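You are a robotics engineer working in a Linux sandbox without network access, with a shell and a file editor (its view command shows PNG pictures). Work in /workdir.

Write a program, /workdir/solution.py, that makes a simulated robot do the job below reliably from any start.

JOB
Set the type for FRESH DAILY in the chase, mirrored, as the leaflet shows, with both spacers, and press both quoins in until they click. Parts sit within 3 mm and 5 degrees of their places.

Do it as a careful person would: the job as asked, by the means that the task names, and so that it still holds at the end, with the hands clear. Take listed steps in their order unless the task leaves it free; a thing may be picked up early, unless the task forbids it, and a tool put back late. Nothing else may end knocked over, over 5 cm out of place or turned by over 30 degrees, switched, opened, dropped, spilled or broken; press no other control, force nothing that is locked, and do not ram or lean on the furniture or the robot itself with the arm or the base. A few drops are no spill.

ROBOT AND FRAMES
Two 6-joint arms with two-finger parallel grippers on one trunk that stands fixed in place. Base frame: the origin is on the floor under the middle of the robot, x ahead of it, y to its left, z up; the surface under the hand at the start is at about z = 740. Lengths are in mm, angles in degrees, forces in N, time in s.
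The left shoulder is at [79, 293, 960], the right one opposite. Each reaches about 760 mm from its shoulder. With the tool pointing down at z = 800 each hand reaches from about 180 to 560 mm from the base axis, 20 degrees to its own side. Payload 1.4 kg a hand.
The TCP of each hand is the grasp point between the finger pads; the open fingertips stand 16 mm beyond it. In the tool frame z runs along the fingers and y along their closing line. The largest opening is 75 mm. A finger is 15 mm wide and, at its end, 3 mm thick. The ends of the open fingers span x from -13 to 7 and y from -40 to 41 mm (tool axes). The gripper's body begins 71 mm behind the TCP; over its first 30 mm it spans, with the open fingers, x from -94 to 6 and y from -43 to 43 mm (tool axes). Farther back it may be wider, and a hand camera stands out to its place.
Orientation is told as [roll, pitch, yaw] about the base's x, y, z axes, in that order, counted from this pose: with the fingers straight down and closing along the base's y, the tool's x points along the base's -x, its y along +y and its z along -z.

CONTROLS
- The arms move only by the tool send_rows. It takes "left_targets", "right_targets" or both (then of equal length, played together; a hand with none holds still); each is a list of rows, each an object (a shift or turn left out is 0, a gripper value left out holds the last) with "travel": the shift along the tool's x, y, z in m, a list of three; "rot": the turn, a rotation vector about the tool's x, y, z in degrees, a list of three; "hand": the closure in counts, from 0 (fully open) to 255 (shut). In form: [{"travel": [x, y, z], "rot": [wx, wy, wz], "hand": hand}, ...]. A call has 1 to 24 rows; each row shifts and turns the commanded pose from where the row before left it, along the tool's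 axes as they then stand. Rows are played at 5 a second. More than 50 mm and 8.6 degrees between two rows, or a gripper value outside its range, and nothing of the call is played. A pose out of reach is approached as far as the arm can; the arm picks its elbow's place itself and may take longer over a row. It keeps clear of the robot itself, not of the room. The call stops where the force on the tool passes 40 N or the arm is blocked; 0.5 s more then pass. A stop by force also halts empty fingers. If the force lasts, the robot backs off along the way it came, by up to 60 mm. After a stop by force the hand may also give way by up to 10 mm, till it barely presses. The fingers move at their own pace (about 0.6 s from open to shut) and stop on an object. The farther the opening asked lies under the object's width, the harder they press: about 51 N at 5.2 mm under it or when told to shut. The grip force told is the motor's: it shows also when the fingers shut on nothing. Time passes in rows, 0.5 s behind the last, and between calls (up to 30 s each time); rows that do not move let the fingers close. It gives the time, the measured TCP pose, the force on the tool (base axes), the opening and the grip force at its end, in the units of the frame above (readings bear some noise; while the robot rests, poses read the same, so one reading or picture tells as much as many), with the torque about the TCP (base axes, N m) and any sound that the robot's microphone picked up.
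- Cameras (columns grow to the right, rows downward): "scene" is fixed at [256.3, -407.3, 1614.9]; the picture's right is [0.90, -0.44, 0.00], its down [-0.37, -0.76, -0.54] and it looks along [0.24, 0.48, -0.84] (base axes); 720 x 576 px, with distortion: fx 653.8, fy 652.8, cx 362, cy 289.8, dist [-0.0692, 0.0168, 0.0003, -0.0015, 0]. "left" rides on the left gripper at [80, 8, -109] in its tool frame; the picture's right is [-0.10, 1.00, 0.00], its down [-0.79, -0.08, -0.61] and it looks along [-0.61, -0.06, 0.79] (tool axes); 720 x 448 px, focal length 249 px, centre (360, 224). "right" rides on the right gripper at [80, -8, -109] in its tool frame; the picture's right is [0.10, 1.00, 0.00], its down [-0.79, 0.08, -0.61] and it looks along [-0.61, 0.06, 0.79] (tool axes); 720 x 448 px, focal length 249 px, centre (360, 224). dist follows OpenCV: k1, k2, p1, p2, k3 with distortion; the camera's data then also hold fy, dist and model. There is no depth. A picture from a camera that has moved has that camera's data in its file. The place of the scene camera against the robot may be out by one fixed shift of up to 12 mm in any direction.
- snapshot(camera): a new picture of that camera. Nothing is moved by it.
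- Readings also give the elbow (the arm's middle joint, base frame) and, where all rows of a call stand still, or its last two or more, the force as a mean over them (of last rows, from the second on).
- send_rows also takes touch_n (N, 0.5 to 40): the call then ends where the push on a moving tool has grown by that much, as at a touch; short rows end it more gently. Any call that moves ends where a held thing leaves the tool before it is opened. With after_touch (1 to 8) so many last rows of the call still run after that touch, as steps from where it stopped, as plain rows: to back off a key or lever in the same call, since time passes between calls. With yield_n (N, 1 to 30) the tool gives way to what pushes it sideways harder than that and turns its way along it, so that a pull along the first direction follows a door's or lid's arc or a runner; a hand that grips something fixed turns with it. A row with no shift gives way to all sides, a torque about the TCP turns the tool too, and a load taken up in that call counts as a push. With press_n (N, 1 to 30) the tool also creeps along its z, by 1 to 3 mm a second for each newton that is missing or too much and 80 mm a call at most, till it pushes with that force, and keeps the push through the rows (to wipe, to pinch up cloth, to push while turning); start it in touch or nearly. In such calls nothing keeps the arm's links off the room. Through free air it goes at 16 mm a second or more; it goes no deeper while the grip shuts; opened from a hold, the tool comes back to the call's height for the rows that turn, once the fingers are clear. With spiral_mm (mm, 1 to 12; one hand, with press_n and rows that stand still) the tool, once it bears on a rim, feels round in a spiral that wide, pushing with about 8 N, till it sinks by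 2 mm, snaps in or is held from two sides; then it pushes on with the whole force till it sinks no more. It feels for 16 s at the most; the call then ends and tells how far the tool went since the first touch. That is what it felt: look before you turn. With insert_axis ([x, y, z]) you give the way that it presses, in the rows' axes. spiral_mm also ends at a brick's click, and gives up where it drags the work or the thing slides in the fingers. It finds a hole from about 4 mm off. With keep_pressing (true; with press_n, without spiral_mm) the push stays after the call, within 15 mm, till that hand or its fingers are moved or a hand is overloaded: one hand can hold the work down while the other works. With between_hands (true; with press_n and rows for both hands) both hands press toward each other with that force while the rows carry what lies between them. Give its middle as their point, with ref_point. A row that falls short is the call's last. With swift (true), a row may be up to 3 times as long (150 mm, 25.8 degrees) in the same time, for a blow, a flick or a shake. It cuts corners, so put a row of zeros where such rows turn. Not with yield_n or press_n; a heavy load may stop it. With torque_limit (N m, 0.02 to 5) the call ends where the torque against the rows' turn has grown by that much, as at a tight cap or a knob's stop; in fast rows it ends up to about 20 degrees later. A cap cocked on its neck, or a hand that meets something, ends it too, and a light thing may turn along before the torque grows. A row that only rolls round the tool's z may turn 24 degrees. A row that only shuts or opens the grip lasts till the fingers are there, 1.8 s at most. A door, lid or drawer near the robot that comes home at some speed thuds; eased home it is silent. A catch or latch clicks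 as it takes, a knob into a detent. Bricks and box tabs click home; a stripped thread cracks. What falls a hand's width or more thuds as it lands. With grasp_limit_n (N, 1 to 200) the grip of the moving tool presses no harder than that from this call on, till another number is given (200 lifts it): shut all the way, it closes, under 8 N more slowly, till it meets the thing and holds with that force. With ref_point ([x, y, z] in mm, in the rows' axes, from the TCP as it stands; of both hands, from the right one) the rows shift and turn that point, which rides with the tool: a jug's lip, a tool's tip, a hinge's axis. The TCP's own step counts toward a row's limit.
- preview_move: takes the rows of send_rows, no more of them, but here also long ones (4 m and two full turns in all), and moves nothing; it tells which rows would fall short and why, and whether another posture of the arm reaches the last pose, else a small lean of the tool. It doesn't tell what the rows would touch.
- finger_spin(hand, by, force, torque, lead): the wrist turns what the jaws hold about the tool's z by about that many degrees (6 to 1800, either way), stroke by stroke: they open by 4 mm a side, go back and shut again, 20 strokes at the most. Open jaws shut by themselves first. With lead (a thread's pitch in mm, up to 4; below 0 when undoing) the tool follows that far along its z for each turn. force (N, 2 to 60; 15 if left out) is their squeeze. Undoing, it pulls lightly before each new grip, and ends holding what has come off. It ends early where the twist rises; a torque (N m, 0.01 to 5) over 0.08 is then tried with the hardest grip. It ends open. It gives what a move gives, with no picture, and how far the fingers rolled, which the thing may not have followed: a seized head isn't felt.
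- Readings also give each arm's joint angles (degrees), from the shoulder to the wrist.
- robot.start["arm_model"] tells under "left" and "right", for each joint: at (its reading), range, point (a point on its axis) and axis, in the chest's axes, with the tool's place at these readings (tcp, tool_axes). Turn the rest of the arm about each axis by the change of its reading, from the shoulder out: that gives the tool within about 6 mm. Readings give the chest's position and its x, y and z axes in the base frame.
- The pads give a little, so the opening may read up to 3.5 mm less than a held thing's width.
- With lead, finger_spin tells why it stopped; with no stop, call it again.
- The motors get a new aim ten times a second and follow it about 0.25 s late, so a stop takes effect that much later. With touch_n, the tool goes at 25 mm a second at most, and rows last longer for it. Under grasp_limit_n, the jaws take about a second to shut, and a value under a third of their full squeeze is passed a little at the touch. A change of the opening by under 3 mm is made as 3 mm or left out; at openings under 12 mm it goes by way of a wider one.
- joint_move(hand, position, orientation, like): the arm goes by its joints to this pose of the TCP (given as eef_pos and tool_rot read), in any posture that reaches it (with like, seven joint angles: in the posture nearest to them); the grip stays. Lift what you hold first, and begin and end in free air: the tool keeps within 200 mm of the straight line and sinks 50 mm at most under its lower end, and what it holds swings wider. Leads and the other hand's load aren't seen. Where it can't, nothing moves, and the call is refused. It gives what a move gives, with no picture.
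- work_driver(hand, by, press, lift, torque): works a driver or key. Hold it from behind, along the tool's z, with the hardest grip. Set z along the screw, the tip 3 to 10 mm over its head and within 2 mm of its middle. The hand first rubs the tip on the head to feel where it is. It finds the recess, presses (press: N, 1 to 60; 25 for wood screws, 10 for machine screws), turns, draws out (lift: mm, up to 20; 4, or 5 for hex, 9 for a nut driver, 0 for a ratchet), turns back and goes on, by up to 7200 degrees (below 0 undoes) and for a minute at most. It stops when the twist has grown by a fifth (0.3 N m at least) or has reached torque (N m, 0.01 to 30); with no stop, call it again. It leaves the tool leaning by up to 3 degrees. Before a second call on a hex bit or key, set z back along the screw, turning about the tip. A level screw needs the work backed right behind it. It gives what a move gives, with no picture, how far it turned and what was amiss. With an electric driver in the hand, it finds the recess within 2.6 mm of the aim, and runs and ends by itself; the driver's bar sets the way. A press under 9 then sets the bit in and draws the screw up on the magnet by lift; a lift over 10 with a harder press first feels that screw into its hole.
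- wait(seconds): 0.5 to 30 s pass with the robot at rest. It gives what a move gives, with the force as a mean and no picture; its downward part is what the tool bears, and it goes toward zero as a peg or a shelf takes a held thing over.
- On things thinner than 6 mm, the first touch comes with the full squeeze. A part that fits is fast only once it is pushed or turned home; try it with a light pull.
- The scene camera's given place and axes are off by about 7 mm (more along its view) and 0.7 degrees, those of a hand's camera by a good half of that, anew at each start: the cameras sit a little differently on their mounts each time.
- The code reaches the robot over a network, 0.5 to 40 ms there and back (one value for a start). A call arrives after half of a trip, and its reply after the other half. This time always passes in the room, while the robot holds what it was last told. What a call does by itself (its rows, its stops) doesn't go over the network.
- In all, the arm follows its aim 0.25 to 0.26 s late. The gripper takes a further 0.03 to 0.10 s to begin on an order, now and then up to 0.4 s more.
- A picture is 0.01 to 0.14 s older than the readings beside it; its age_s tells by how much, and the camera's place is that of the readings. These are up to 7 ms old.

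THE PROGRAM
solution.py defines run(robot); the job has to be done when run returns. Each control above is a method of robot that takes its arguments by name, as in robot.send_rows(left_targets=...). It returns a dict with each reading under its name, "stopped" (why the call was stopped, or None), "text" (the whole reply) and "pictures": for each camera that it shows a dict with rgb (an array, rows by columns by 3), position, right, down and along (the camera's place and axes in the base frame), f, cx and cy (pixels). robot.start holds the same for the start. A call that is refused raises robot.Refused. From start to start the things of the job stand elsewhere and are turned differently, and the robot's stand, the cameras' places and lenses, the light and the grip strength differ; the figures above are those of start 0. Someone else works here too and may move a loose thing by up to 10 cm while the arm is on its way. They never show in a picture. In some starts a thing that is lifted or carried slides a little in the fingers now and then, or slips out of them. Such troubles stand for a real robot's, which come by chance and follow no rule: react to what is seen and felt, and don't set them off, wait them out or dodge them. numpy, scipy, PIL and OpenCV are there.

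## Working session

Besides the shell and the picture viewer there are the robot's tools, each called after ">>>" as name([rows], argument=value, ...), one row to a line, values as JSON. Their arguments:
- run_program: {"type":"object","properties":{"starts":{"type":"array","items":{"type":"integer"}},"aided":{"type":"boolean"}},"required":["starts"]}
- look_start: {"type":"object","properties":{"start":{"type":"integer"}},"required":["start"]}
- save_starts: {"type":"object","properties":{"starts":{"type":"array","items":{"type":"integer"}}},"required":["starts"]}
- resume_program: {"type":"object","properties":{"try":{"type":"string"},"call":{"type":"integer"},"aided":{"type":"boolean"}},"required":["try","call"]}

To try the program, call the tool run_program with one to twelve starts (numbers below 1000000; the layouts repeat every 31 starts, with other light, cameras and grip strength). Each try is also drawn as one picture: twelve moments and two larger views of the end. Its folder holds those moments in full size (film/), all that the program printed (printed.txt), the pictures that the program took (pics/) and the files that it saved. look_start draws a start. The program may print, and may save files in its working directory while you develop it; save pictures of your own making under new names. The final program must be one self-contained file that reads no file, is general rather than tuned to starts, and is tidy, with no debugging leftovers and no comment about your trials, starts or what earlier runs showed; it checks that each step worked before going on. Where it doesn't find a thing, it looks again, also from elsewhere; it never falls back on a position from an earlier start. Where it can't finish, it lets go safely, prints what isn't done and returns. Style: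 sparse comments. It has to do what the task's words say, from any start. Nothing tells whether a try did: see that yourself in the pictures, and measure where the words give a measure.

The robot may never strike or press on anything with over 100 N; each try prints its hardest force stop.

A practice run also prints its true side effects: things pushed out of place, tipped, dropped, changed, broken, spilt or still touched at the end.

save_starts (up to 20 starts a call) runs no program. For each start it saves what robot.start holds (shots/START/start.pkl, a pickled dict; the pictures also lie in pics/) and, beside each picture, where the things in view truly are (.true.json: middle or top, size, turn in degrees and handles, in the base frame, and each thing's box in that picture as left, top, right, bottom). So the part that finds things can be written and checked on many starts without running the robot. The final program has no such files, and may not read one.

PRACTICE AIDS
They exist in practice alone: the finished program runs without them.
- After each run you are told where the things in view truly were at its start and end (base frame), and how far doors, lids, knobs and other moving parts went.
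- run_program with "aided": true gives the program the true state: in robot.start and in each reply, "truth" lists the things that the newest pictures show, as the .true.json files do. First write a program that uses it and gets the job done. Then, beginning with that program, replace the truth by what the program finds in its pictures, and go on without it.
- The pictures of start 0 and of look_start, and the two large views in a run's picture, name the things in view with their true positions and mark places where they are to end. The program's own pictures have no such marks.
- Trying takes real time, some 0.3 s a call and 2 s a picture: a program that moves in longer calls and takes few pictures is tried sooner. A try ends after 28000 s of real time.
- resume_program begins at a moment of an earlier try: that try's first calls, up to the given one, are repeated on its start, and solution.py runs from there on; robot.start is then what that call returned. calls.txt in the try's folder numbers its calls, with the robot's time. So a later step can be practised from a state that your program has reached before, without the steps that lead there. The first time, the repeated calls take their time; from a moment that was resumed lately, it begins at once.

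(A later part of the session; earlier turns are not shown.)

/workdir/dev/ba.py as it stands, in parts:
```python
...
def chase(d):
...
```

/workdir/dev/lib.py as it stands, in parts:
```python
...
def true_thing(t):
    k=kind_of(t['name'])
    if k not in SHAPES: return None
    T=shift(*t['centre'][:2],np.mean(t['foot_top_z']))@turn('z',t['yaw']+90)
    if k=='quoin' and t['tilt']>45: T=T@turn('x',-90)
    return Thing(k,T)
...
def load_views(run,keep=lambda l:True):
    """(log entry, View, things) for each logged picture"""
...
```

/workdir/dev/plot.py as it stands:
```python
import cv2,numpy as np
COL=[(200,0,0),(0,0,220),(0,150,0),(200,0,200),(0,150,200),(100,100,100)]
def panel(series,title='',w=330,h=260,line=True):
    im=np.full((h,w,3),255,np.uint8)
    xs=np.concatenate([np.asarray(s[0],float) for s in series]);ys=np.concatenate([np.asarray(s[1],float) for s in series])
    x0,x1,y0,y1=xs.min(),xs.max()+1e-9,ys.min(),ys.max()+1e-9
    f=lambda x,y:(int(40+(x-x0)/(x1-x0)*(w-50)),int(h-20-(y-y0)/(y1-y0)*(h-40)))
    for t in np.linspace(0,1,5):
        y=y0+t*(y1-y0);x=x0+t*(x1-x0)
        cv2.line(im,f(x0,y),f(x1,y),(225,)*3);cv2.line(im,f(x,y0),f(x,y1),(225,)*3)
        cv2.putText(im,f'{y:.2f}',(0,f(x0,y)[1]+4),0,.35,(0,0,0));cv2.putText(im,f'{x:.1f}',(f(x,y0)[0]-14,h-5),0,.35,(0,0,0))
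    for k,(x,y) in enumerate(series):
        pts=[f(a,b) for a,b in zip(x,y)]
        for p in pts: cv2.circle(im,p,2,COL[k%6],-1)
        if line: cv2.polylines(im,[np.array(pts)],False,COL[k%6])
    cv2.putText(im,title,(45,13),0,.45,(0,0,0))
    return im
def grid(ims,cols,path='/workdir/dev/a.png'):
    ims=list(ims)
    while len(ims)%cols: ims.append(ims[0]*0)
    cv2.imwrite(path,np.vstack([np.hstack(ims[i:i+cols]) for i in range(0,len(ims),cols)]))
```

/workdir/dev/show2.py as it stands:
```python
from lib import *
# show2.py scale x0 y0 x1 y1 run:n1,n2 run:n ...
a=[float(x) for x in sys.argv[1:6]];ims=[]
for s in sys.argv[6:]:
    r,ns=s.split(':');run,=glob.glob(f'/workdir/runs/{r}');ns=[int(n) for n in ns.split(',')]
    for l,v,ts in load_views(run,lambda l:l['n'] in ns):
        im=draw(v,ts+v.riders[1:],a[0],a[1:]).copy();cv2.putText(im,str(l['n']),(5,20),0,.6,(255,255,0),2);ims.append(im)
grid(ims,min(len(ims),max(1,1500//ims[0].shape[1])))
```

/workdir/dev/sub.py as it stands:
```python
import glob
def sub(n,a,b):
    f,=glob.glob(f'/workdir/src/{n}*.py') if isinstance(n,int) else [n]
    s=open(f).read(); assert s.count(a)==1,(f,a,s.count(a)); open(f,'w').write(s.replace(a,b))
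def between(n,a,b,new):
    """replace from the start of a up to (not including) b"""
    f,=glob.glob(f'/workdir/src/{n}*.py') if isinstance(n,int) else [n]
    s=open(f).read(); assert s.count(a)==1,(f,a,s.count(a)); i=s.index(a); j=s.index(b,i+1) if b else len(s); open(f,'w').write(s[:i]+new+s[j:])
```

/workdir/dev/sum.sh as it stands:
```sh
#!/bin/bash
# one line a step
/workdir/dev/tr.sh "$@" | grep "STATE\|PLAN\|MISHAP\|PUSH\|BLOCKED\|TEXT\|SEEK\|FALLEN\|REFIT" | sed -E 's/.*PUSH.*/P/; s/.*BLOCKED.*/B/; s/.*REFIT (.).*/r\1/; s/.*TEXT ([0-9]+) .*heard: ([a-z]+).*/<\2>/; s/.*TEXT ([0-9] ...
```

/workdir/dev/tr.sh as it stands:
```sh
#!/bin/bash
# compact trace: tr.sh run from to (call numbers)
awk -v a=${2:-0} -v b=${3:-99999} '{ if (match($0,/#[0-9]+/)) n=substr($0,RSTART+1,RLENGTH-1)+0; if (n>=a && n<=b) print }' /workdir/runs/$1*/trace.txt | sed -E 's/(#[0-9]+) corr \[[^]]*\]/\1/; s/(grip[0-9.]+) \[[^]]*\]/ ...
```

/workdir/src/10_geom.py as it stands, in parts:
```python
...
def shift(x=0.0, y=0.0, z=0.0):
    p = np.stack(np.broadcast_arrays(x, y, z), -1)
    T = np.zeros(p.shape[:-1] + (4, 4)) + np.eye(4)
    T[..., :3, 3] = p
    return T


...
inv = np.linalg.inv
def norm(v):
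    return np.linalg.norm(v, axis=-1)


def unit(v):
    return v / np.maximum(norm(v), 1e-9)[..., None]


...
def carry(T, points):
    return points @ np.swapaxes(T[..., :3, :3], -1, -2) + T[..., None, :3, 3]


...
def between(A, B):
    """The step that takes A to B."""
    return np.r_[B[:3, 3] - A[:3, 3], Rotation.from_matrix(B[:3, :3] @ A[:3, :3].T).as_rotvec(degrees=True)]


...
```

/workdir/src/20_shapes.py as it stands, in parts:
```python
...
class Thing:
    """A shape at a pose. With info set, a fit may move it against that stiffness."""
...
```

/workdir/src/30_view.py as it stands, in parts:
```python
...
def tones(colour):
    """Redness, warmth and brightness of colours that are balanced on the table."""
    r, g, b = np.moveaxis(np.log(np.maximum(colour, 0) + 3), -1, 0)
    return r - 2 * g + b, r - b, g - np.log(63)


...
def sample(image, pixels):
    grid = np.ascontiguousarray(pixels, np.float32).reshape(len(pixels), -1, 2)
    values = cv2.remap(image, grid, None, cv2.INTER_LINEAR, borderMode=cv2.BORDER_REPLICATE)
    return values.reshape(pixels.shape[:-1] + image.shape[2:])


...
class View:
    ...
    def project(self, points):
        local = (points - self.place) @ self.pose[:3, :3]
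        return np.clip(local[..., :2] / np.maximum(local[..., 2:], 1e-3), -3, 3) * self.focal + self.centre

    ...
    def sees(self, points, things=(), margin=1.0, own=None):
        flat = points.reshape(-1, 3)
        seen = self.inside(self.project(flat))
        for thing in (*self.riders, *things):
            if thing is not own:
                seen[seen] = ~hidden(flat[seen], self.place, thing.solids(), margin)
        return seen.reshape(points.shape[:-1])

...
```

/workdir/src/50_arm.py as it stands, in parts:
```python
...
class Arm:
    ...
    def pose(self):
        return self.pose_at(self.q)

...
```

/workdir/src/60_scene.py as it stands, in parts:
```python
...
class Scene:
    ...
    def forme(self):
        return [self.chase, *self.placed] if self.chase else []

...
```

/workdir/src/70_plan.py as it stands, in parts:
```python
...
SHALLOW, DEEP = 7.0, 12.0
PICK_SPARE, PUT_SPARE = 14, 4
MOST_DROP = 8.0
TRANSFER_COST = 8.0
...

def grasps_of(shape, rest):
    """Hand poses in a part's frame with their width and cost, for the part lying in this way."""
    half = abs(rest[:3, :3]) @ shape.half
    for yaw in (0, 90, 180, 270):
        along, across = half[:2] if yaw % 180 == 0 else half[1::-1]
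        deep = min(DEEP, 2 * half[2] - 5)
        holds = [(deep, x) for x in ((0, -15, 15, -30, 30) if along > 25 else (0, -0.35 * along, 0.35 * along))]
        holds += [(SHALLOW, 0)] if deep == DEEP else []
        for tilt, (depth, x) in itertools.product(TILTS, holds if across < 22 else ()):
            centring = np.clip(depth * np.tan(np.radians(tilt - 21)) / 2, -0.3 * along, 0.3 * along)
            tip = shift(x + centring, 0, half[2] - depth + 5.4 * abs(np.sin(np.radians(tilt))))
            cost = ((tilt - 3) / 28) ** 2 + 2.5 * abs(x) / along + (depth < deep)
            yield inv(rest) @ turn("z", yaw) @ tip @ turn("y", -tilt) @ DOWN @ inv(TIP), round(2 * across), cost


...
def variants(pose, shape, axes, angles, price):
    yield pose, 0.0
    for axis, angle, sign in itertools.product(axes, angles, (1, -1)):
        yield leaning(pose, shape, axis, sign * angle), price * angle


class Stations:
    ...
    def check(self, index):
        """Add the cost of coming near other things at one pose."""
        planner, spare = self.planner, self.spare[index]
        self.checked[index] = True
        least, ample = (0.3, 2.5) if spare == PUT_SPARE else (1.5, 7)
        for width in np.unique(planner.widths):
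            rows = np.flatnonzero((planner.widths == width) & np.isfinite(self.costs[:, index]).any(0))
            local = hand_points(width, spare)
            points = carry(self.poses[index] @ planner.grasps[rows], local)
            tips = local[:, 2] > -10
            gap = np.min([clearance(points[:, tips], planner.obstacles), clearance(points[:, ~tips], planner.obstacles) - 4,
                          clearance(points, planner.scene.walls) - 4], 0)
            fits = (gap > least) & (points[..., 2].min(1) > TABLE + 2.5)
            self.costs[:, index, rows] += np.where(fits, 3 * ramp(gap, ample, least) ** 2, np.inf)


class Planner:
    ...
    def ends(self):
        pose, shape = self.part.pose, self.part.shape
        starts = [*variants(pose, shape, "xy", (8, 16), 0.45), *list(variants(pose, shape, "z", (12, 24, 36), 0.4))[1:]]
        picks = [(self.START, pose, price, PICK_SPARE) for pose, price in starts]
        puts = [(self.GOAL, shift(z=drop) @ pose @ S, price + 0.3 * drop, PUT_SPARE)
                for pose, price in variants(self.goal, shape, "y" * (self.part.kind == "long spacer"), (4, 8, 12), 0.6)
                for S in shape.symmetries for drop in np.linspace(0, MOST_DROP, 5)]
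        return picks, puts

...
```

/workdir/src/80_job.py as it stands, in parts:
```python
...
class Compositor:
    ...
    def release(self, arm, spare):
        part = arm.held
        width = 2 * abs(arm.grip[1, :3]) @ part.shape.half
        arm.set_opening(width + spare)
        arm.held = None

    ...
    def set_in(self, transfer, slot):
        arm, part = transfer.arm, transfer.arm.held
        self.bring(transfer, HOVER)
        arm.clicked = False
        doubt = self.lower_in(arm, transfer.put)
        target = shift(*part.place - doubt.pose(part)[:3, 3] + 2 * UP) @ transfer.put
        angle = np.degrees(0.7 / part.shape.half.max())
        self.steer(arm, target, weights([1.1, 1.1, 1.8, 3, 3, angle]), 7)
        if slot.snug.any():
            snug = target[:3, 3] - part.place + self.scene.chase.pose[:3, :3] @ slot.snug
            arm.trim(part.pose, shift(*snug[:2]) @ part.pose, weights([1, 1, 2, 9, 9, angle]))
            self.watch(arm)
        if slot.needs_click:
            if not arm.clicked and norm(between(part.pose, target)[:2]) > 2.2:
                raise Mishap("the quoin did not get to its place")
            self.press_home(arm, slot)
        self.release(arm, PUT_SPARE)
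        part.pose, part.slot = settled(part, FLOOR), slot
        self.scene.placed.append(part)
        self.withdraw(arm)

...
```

View /workdir/dev/a.png

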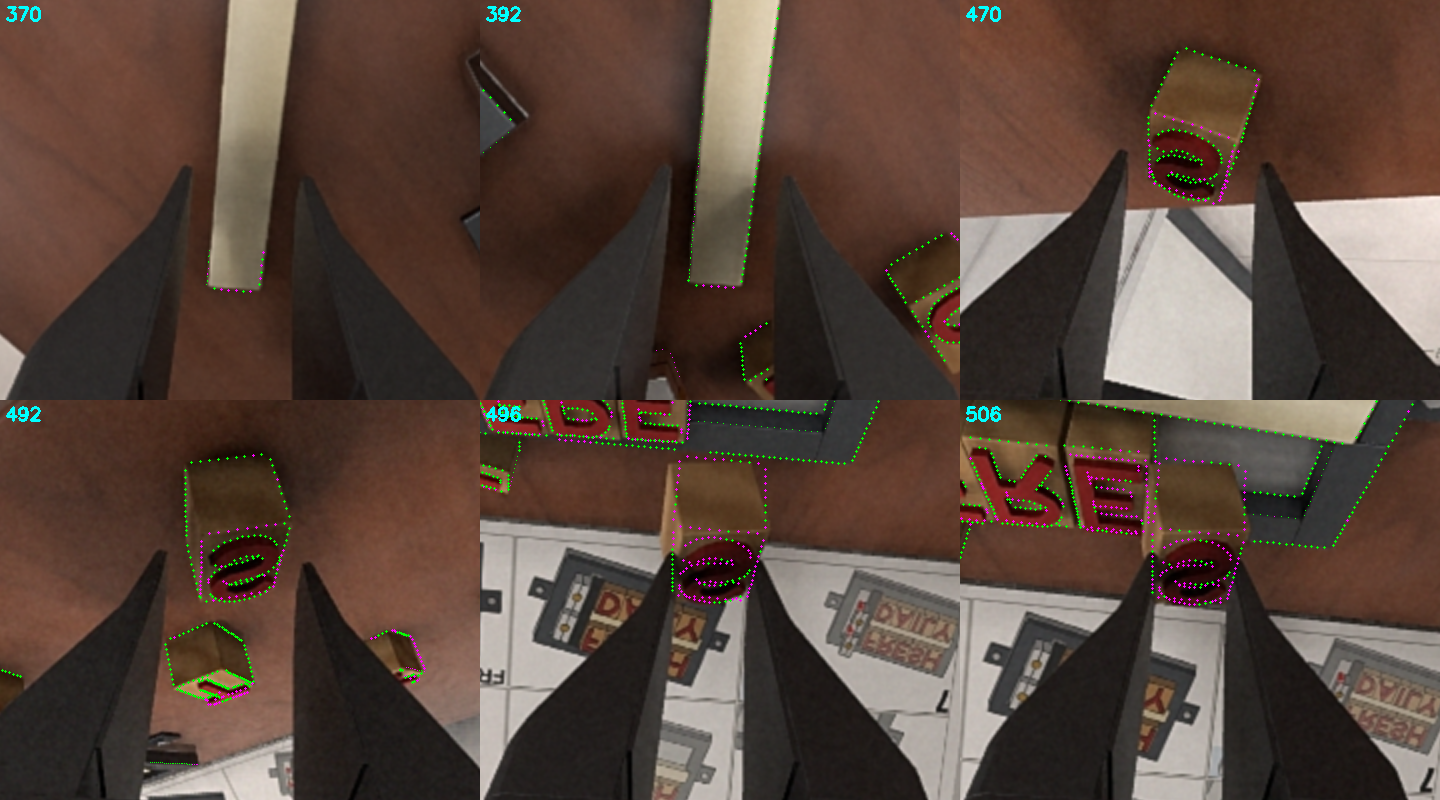

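```bash
cd /workdir; cat dev/tplan.py; python3 - <<'E'
import sys;sys.path.insert(0,'dev')
from sub import *
sub(70,'''        starts = [*variants(pose, shape, "xy", (8, 16), 0.45), *list(variants(pose, shape, "z", (12, 24, 36), 0.4))[1:]]
        picks = [(self.START, pose, price, PICK_SPARE) for pose, price in starts]
''','''        picks = [(self.START, pose, 0, PICK_SPARE)]
''')
E
(timeout 560 python3 dev/tplan.py $(seq 0 15) > /tmp/p1.txt & timeout 560 python3 dev/tplan.py $(seq 16 30) > /tmp/p2.txt; wait); cat /tmp/p1.txt /tmp/p2.txt | cut -c1-330
```

```text
from lib import *
import types
for s in map(int,sys.argv[1:]) if sys.argv[1:] else range(31):
    robot=types.SimpleNamespace(start=pickle.load(open(f'shots/{s}/start.pkl','rb')))
    arms=[Arm(robot,h) for h in SIDE];sc=Scene();sc.loose=true_layout(s)
    P=[t.place+[200,170,-14] for t in sc.loose if t.kind=='P']+[t.place+[125,-235,-14] for t in sc.loose if t.kind=='T']
    c=P[0];sc.chase=Thing('chase',shift(*c))
    sc.bare=(CELLS[...,0]>c[0]-280)&(CELLS[...,1]>c[1]-290)&(CELLS[...,1]<c[1]+430)&(CELLS[...,0]<c[0]+np.where(abs(CELLS[...,1]-c[1])<210,150,280));sc.note_leaflet()
    out=[];t0=time.time();n=0
    for slot in layout():
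        kind=slot.kind;part=next(t for t in sc.loose if t.kind==kind);goal=sc.chase.pose@slot.pose
        r=Planner(sc,arms,part,goal).route();n+=len(r)
        tw=round(norm(between(part.pose,r[0].pick)[5:])) if r else 0
        out.append(kind[0]+' '+('~%d'%tw if tw>3 else '')+(','.join(map(describe,r))+('v' if r[-1].put[2,3]>goal[2,3]+3 else '') if r else 'NONE'))
        sc.loose.remove(part);part.pose=goal;sc.placed.append(part)
    print(s,c[:2],n,'%.0fs'%(time.time()-t0),' '.join(out),flush=True)Traceback (most recent call last):
  File "/workdir/src/50_arm.py", line 112, in anchor
    self.read(self.robot.joint_move(hand=self.name, position=pose[:3, 3].tolist(), orientation=angles.tolist()))
              ^^^^^^^^^^^^^^^^^^^^^
AttributeError: 'types.SimpleNamespace' object has no attribute 'joint_move'

During handling of the above exception, another exception occurred:

Traceback (most recent call last):
  File "/workdir/dev/tplan.py", line 5, in <module>
    arms=[Arm(robot,h) for h in SIDE];sc=Scene();sc.loose=true_layout(s)
          ~~~^^^^^^^^^
  File "/workdir/src/50_arm.py", line 36, in __init__
    self.anchor()
    ~~~~~~~~~~~^^
  File "/workdir/src/50_arm.py", line 113, in anchor
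    except self.robot.Refused:
           ^^^^^^^^^^^^^^^^^^
AttributeError: 'types.SimpleNamespace' object has no attribute 'Refused'
Traceback (most recent call last):
  File "/workdir/src/50_arm.py", line 112, in anchor
    self.read(self.robot.joint_move(hand=self.name, position=pose[:3, 3].tolist(), orientation=angles.tolist()))
              ^^^^^^^^^^^^^^^^^^^^^
AttributeError: 'types.SimpleNamespace' object has no attribute 'joint_move'

During handling of the above exception, another exception occurred:

Traceback (most recent call last):
  File "/workdir/dev/tplan.py", line 5, in <module>
    arms=[Arm(robot,h) for h in SIDE];sc=Scene();sc.loose=true_layout(s)
          ~~~^^^^^^^^^
  File "/workdir/src/50_arm.py", line 36, in __init__
    self.anchor()
    ~~~~~~~~~~~^^
  File "/workdir/src/50_arm.py", line 113, in anchor
    except self.robot.Refused:
           ^^^^^^^^^^^^^^^^^^
AttributeError: 'types.SimpleNamespace' object has no attribute 'Refused'
```

```bash
cd /workdir; sed -i 's/^import types/import types\nArm.anchor=lambda s:None/' dev/tplan.py; python3 - <<'E'
import sys;sys.path.insert(0,'dev')
from sub import *
sub(70,"shift(z=drop) @ pose @ S, price + 0.3 * drop, PUT_SPARE)","shift(z=drop) @ pose @ S, price + 0.3 * drop, put_spare(self.part))")
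sub(70,"for drop in np.linspace(0, MOST_DROP, 5)]",'for drop in ((0,) if self.part.kind == "quoin" else DROPS)]')
sub(70,"MOST_DROP = 8.0","DROPS = (0, 2, 4, 6, 8)")
sub(70,"PICK_SPARE, PUT_SPARE = 14, 4","PICK_SPARE = 14")
sub(70,"if spare == PUT_SPARE else","if spare < PICK_SPARE else")
sub(70,'''def grasps_of(''','''def put_spare(part):
    """How far the fingers open in the chase. A finger between the quoins would spring the first one."""
    return 10 if part.kind == "quoin" else 4


def grasps_of(''')
sub(80,"self.release(arm, PUT_SPARE)","self.release(arm, put_spare(part))")
E
(timeout 560 python3 dev/tplan.py $(seq 0 15) > /tmp/p1.txt & timeout 560 python3 dev/tplan.py $(seq 16 30) > /tmp/p2.txt; wait); cat /tmp/p1.txt /tmp/p2.txt | awk '{printf "%s %s%s%s n=%s | ",$1,$2,$3,$4,$5; for(i=5;i<=NF;i++) if ($i=="NONE") printf "%s:NONE ",$(i-1); print $(NF-2), $NF}'
```

```text
0 [545.-28.]20 n=3s | l38:41>-37/12,r38:-10 r38:41>-37/12,r18:10
1 [595.-128.] n=20 | r38:-30>48/12,r18:20 r38:34>-44/12,r18:10
2 [545.72.]18 n=3s | r38:50>-40 r38:-30>48/12,l18:20
3 [595.-28.]20 n=3s | r38:41>-37/12,r18:27 r38:41>-37/12,r18:20
4 [495.22.]17 n=2s | r38:-30>48/12,r38:-10 r38:10,l38:-30>48/12,r18:10
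5 [545.-28.]18 n=3s | r38:0,r38:-30>48/12,r38:-20 r38:41>-37/12,r18:10
6 [595.-78.]21 n=3s | l24:34,l38:-30>48/12,r18:27 r38:41>-37/12,r18:20
7 [495.22.]17 n=3s | r38:41>-37/12,r38:-20 r38:-30>48/12,r18:10
8 [545.-128.] n=20 | r38:41>-37/12,r38:0 r38:41>-37/12,r18:10
9 [495.-28.]18 n=2s | r38:-30>48/12,r38:10 r24:10,r38:-30>48/12,r18:10
10 [545.-28.]18 n=3s | r38:41>-37/12,r38:-20 r38:41>-37/12,r18:10
11 [545.-28.]16 n=3s | q:NONE r38:41>-37/12,r38:-20 NONE
12 [495.22.]17 n=3s | l38:0,r38:-30>48/12,r38:-10 r38:-30>48/12,r18:10
16 [545.-28.]20 n=3s | r38:41>-37/12,r38:-20 r24:20,r38:-30>48/12,r18:10
17 [495.22.]18 n=3s | l38:-30>48/12,r38:-20 l38:34,r38:-30>48/12,r18:10
18 [445.-28.]17 n=2s | r24:-10,r38:-30>48/12,r38:0 r38:-30>48/12,r18:0
19 [495.-128.] n=19 | r38:0,r38:-30>48/12,r38:0 r38:10,r38:-30>48/12,r18:0
20 [595.-28.]17 n=3s | q:NONE NONE r38:-30>48/12,r18:20
21 [445.-28.]16 n=2s | r38:41>-37/12,r38:0 l38:-30>48/12,r18:0
22 [445.-78.]16 n=3s | l38:-30>48/12,r38:0 l38:-30>48/12,r18:0
23 [595.-28.]19 n=3s | r24:0,r38:41>-37/12,r18:27 r38:-30>48/12,r18:20
24 [595.-28.]19 n=3s | r38:41>-37/12,r18:27 r38:41>-37/12,r18:20
25 [445.72.]17 n=3s | r38:-30>48/12,r38:10 l38:41>-37/12,l18:10
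26 [595.-28.]17 n=3s | l24:0,l38:-30>48/12,r18:27 r38:41>-37/12,r18:20
27 [545.-28.]18 n=3s | r38:-36>42/12,r38:-20 r24:27,r38:-30>48/12,r18:10
28 [445.-78.]22 n=3s | r24:10,r38:-30>48/12,r38:10 r24:0,r38:-30>48/12,r18:0
29 [595.-128.] n=24 | r38:41>-37/12,r18:20 r38:0,r38:-30>48/12,r18:10
30 [445.-128.] n=19 | r24:20,r38:41>-37/12,r38:0 r24:10,r38:-30>48/12,r18:0Traceback (most recent call last):
  File "/workdir/dev/tplan.py", line 12, in <module>
    kind=slot.kind;part=next(t for t in sc.loose if t.kind==kind);goal=sc.chase.pose@slot.pose
                        ~~~~^^^^^^^^^^^^^^^^^^^^^^^^^^^^^^^^^^^^^
StopIteration
```

```bash
cd /workdir; cat > dev/forme.py <<'E'
from lib import *
# forme.py run [from to]: estimate minus truth of the placed parts at each look, where large
def centre(V):
    for l in V:
        for t in l['truth'][0] if l['truth'] else []:
            if t['name']=='letter p block': return np.array(t['centre'])+[195.3,170,-14]
def truths(l,c):
    out=[]
    for t in l['truth'][0]:
        T=true_thing(t)
        if T and abs(T.place-c)[0]<60 and abs(T.place-c)[1]<90: T.pose=shift(*-c)@T.pose;T.tilt=t['tilt'];out.append(T)
    return out
def err(kind,rel,ts):
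    c=[t for t in ts if t.kind==kind]
    if not c: return None
    t=min(c,key=lambda t:norm(t.place-rel[:3,3]))
    return min((between(t.pose@S,rel) for S in t.shape.symmetries),key=norm)[[0,1,2,5]],t
if __name__=='__main__':
    run,=glob.glob(f'/workdir/runs/{sys.argv[1]}');V=pickle.load(open(f'{run}/log.pkl','rb'))['V'];c=centre(V);a,b=map(int,sys.argv[2:4]);last=None
    for l in V:
        if l['tag']!='look' or not a<=l['n']<=b: continue
        ts=truths(l,c);s=''
        for k,T,sup,seen in l['things'][1:l['nforme']]:
            e=err(k,inv(l['things'][0][1])@T,ts)
            if e and abs(e[0]).max()>1.6: s+=f' {k[0]}{e[0].round(0)}'
        if s!=last: print(l['n'],s)
        last=s
E
python3 dev/forme.py 021_start25 100 1700; dev/tr.sh 021_start25 300 520 | grep "^SET\|PUSH" | cut -c1-140;  python3 dev/show2.py 2 240 110 480 310 021_start25:365,388,421,450,479,701
```

```text
100 
210  F[ 1. -2. -0.  0.]
216 
248  l[ 2. -1. -0.  2.]
254  l[21. -1. -0. -1.]
275 
316  E[-2.  1. -0.  0.]
321 
365  l[ 2.  1. -0.  2.]
370  l[20. -3. -0. -0.]
391  l[20. -3. -0. -0.] F[ 0. -3. -0. -0.]
426  l[19. -3. -0. -0.] F[ 0. -3. -0. -0.]
455  l[20. -3. -0. -0.] F[ 0. -4. -0.  0.] s[ 2.  1. -0.  1.]
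479  l[20. -3. -0. -0.] F[ 0. -4. -0.  0.]
484  F[ 0. -4. -0.  0.]
512 
559  F[-3.  0. -0. -0.]
565 
767  l[-3.  2. -0. -2.]
773  l[-0.  2. -0.  0.]
826  s[-2.  1. -0.  0.] l[ 0.  2. -0.  1.]
877  s[-2.  0. -0.  0.] l[ 0.  2. -0.  1.]
912  s[ 4. -9. -0.  0.]
953  s[  4. -14.  -0.   0.]
1058  s[-2.  1. -0.  0.]
1216  S[ 0.  0. -0.  2.]
1337  S[ 0. -1. -0.  2.] I[-0. -2. -0. -0.] L[ 0. -2. -0. -0.]
1342  S[-0. -0. -0.  2.]
1377  S[-0.  0. -0.  2.]
SET s[1.3 -53.5 .7]4 l[-3.9 20.3 -3.5]5 F[25.1 -36 -.1]7 R[28.2 -11.5 -.2]9 E[27.8 13.5 .4]8
SET s[1.2 -53.1 .5]3 l[13.2 16 -5.4]8 F[24.8 -36 -.2]7 R[28.1 -11.6 -.4]8 E[27.8 13.5 .4]8 S[28.1 37.8 .2]9
 PUSH [-2.5 .4 0] read [.1 1.7 3.8] moved [-14.3 3.2 -3.6 1.1 3.2 .2]
 PUSH [-2.5 .4 0] read [2.7 -.3 3.8] moved [-2.9 .3 .7 .2 .5 0]
SET l[13.6 16 -5.3]8 F[24.9 -39.2 -.2]6 R[28.2 -11.3 -.8]7 E[28.2 13.4 .4]7 S[28.5 37.5 .6]8
 PUSH [-2.5 .4 0] read [1.6 .4 3.2] moved [-18.8 3.3 -3.4 1 3.9 0]
 PUSH [-2.5 .4 0] read [4.5 .2 4.1] moved [-3.4 .6 .5 .3 .7 -.1]
SET l[13.2 15.8 -5.3]6 F[24.8 -39.4 -.1]6 R[28.4 -11.4 -.8]7 E[28 13.5 .4]8 S[28.3 37.4 .8]9 s[.6 -53.4 .7]3
 PUSH [-2.5 .4 0] read [4.1 .8 4] moved [-14.9 2.8 -1.4 .8 3.1 .3]
 PUSH [-2.5 .4 0] read [3.5 1.2 5] moved [-3.2 .5 .1 .3 .7 -.1]
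SET l[13.4 15.9 -5.3]7 F[24.8 -39.5 .2]6 R[28.2 -11.4 -.8]7 E[27.9 13.4 0]8 S[28.1 37.4 .5]8 s[1.3 -53 .8]3
 PUSH [-2.5 .4 0] read [1 .7 4.4] moved [-17.2 3.5 -3.8 1 3.7 .2]
 PUSH [-2.5 .4 0] read [-1 2 4.7] moved [-2.5 .2 .8 .2 .5 0]
SET l[13.3 16 -5.3]8 F[25 -39.9 .1]6 R[28.2 -11.5 -1]7 E[28.4 13.4 0]8 S[28.4 37.3 .7]9 s[.9 -52.9 .6]3
SET F[25.2 -36 -.1]7 R[28.3 -11.7 -.7]8 E[28.3 13.2 -.1]9 S[28.4 37.1 .6]9 s[1 -53.2 .3]4
```

View /workdir/dev/a.png

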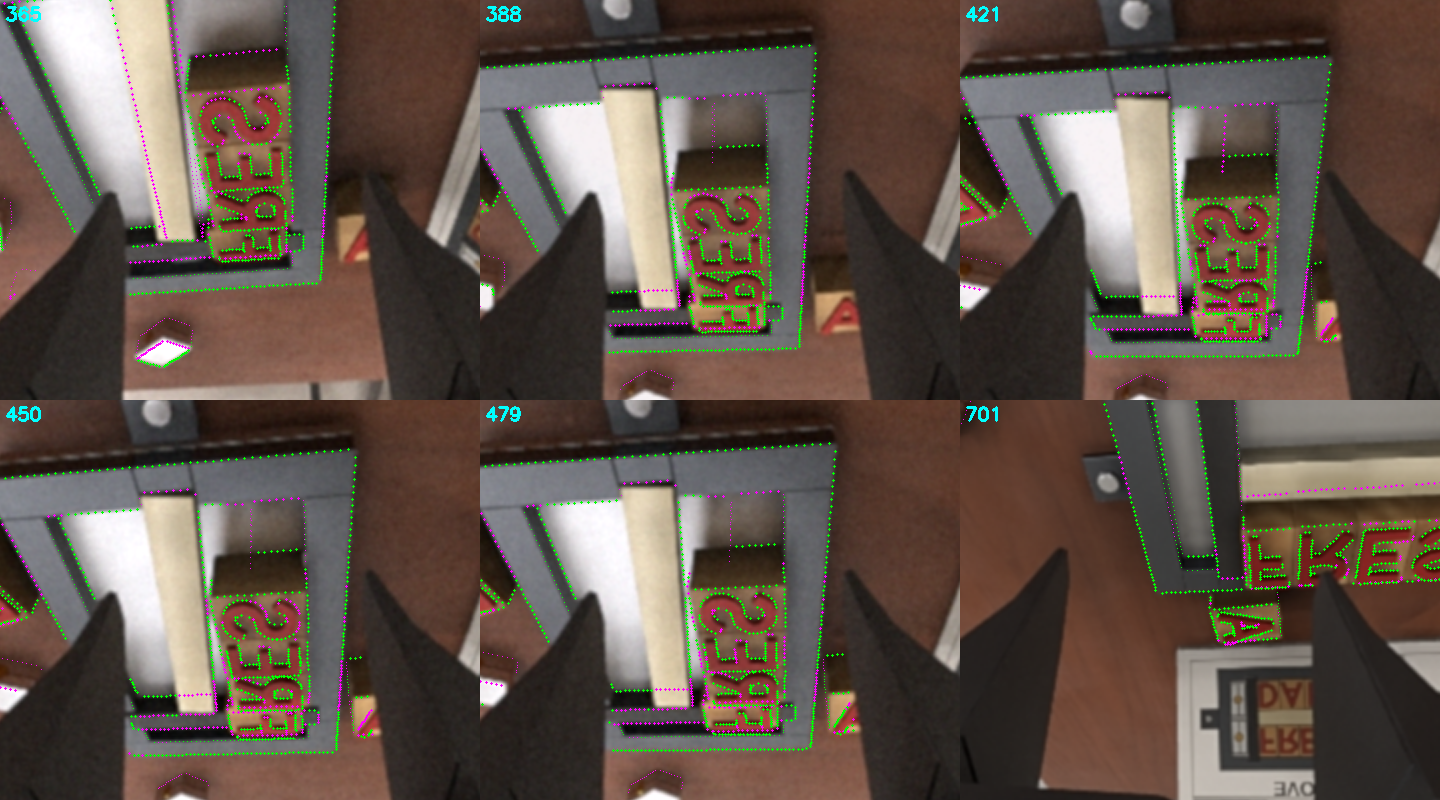

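```bash
cd /workdir; dev/sum.sh 021_start21 | grep -B2 -A2 "cannot" | cut -c1-100;  dev/tr.sh 021_start21 | grep -B3 "cannot" | grep ^SET | head -1 | cut -c1-330; cd dev; cat > t.py <<'E'
from lib import *
from forme import centre,truths
for run in sorted(glob.glob('/workdir/runs/018*')+glob.glob('/workdir/runs/021*')):
    V=pickle.load(open(f'{run}/log.pkl','rb'))['V'];c=centre(V);R=collections.defaultdict(list)
    for l,v,ts in load_views(run,lambda l:l['tag']=='look' and l['nforme']>2):
        C=ts[0]
        if norm(v.place-C.place)>260 or l['things'][0][2]<.6: continue
        T=[Thing(t.kind,C.pose@t.pose) for t in truths(l,c) if t.tilt<3 and t.bottom<10]
        def add(name,P,own):
            ok=v.sees(P+0.5*unit(v.place-P),T+[C],1.5,own=own)
            if ok.sum()>2:
                r,w,li=tones(sample(v.image,v.project(P[ok])));R[name]+=list(np.c_[(r+w)/2,(w-r)/2,li])
        for t in T:
            if t.kind=='long spacer':
                add('ltop',carry(t.pose,np.array([(x,y,6.45) for x in(-4,4) for y in range(-55,56,10)])),t)
                s=np.sign(((v.place-t.place)@t.pose[:3,:3])[0])
                if abs(((v.place-t.place)@t.pose[:3,:3])[0])>70: add('lside',carry(t.pose,np.array([(9*s,y,0) for y in range(-55,56,10)])),t)
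            if t.kind=='short spacer': add('stop',carry(t.pose,np.array([(x,0,6.45) for x in range(-40,41,10)])),t)
        add('bed',carry(C.pose,np.array([(x,y,8.) for x in(-32,-22,22,32) for y in range(-35,75,12)])),None)
        add('rim',carry(C.pose,np.array([(x,y,18.) for x in(-55,55) for y in range(-35,75,12)])),C)
    print(run[-11:],' '.join(f"{k}:"+'|'.join(','.join('%d'%(x*100) for x in col) for col in np.percentile(R[k],[5,50,95],axis=0).T) for k in ('ltop','lside','bed','rim','stop') if R[k]))
E
python3 t.py
```

```text
536 L rw36 0>0 237,144>412,9 
575 Y lw36 0>0 371,319>413,35 rs 
616 !! step the fingers cannot get there 
620 !! step the fingers cannot get there 
624 !! step the fingers cannot get there 
628 !! step the fingers cannot get there 
632 
639 SEEK short spacer [440.6 -98.9 754.5] FALLEN 650 ('short spacer', array([436.2, -83.4, 754.5]), 
SET s[5.3 -68.9 -.2]8 l[.8 20.5 .6]9 F[28.1 -36.2 .3]7 R[27.9 -11.7 .6]9 E[27.6 13.9 .5]9 S[27.7 37.4 .8]9 H[27.6 64.4 .3]8 D[-27.8 -33.8 .6]8 A[-27.9 -5.2 0]9 I[-28.5 17.2 .2]9 L[-27.2 35.8 .2]9 Y[-27.9 63.1 1.4]9Traceback (most recent call last):
  File "/workdir/dev/t.py", line 4, in <module>
    V=pickle.load(open(f'{run}/log.pkl','rb'))['V'];c=centre(V);R=collections.defaultdict(list)
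                  ~~~~^^^^^^^^^^^^^^^^^^^^^^^
FileNotFoundError: [Errno 2] No such file or directory: '/workdir/runs/018_start0/log.pkl'
```

```bash
cd /workdir/dev; sed -i "s#^for run in .*#for run in [os.path.dirname(f) for f in sorted(glob.glob('/workdir/runs/018*/log.pkl')+glob.glob('/workdir/runs/021*/log.pkl'))]:#" t.py; python3 t.py 2>&1 | tail -12; ls ../runs/01[5-8]*/log.pkl
```

```text
/021_start0 ltop:11,13,16|13,18,24|40,85,120 lside:11,13,16|16,19,23|-78,-7,6 bed:5,7,10|0,1,7|37,70,142 rim:2,4,8|-5,-2,2|-25,-1,64 stop:6,9,14|0,4,9|-57,-37,7
021_start21 ltop:9,11,14|13,17,21|30,75,110 bed:2,4,7|-3,0,2|27,80,121 rim:0,2,4|-7,-4,-1|-25,5,67 stop:4,7,10|-1,1,5|-56,-20,20
021_start25 ltop:11,13,15|13,17,22|46,91,122 lside:12,13,15|17,19,21|-16,9,24 bed:5,6,10|-1,0,7|44,94,131 rim:2,4,6|-5,-3,1|-18,22,63 stop:6,8,12|0,2,7|-58,-22,27
021_start29 ltop:10,12,15|14,17,22|32,85,109 lside:10,12,14|15,18,21|-11,8,25 bed:4,6,9|-2,2,7|34,60,121 rim:0,2,7|-7,-3,1|-30,-6,56 stop:5,8,11|0,3,8|-62,-33,5
../runs/015_start0/log.pkl
../runs/015_start21/log.pkl
../runs/016_start0/log.pkl
../runs/016_start21/log.pkl
../runs/017_start0/log.pkl
../runs/017_start21/log.pkl
```

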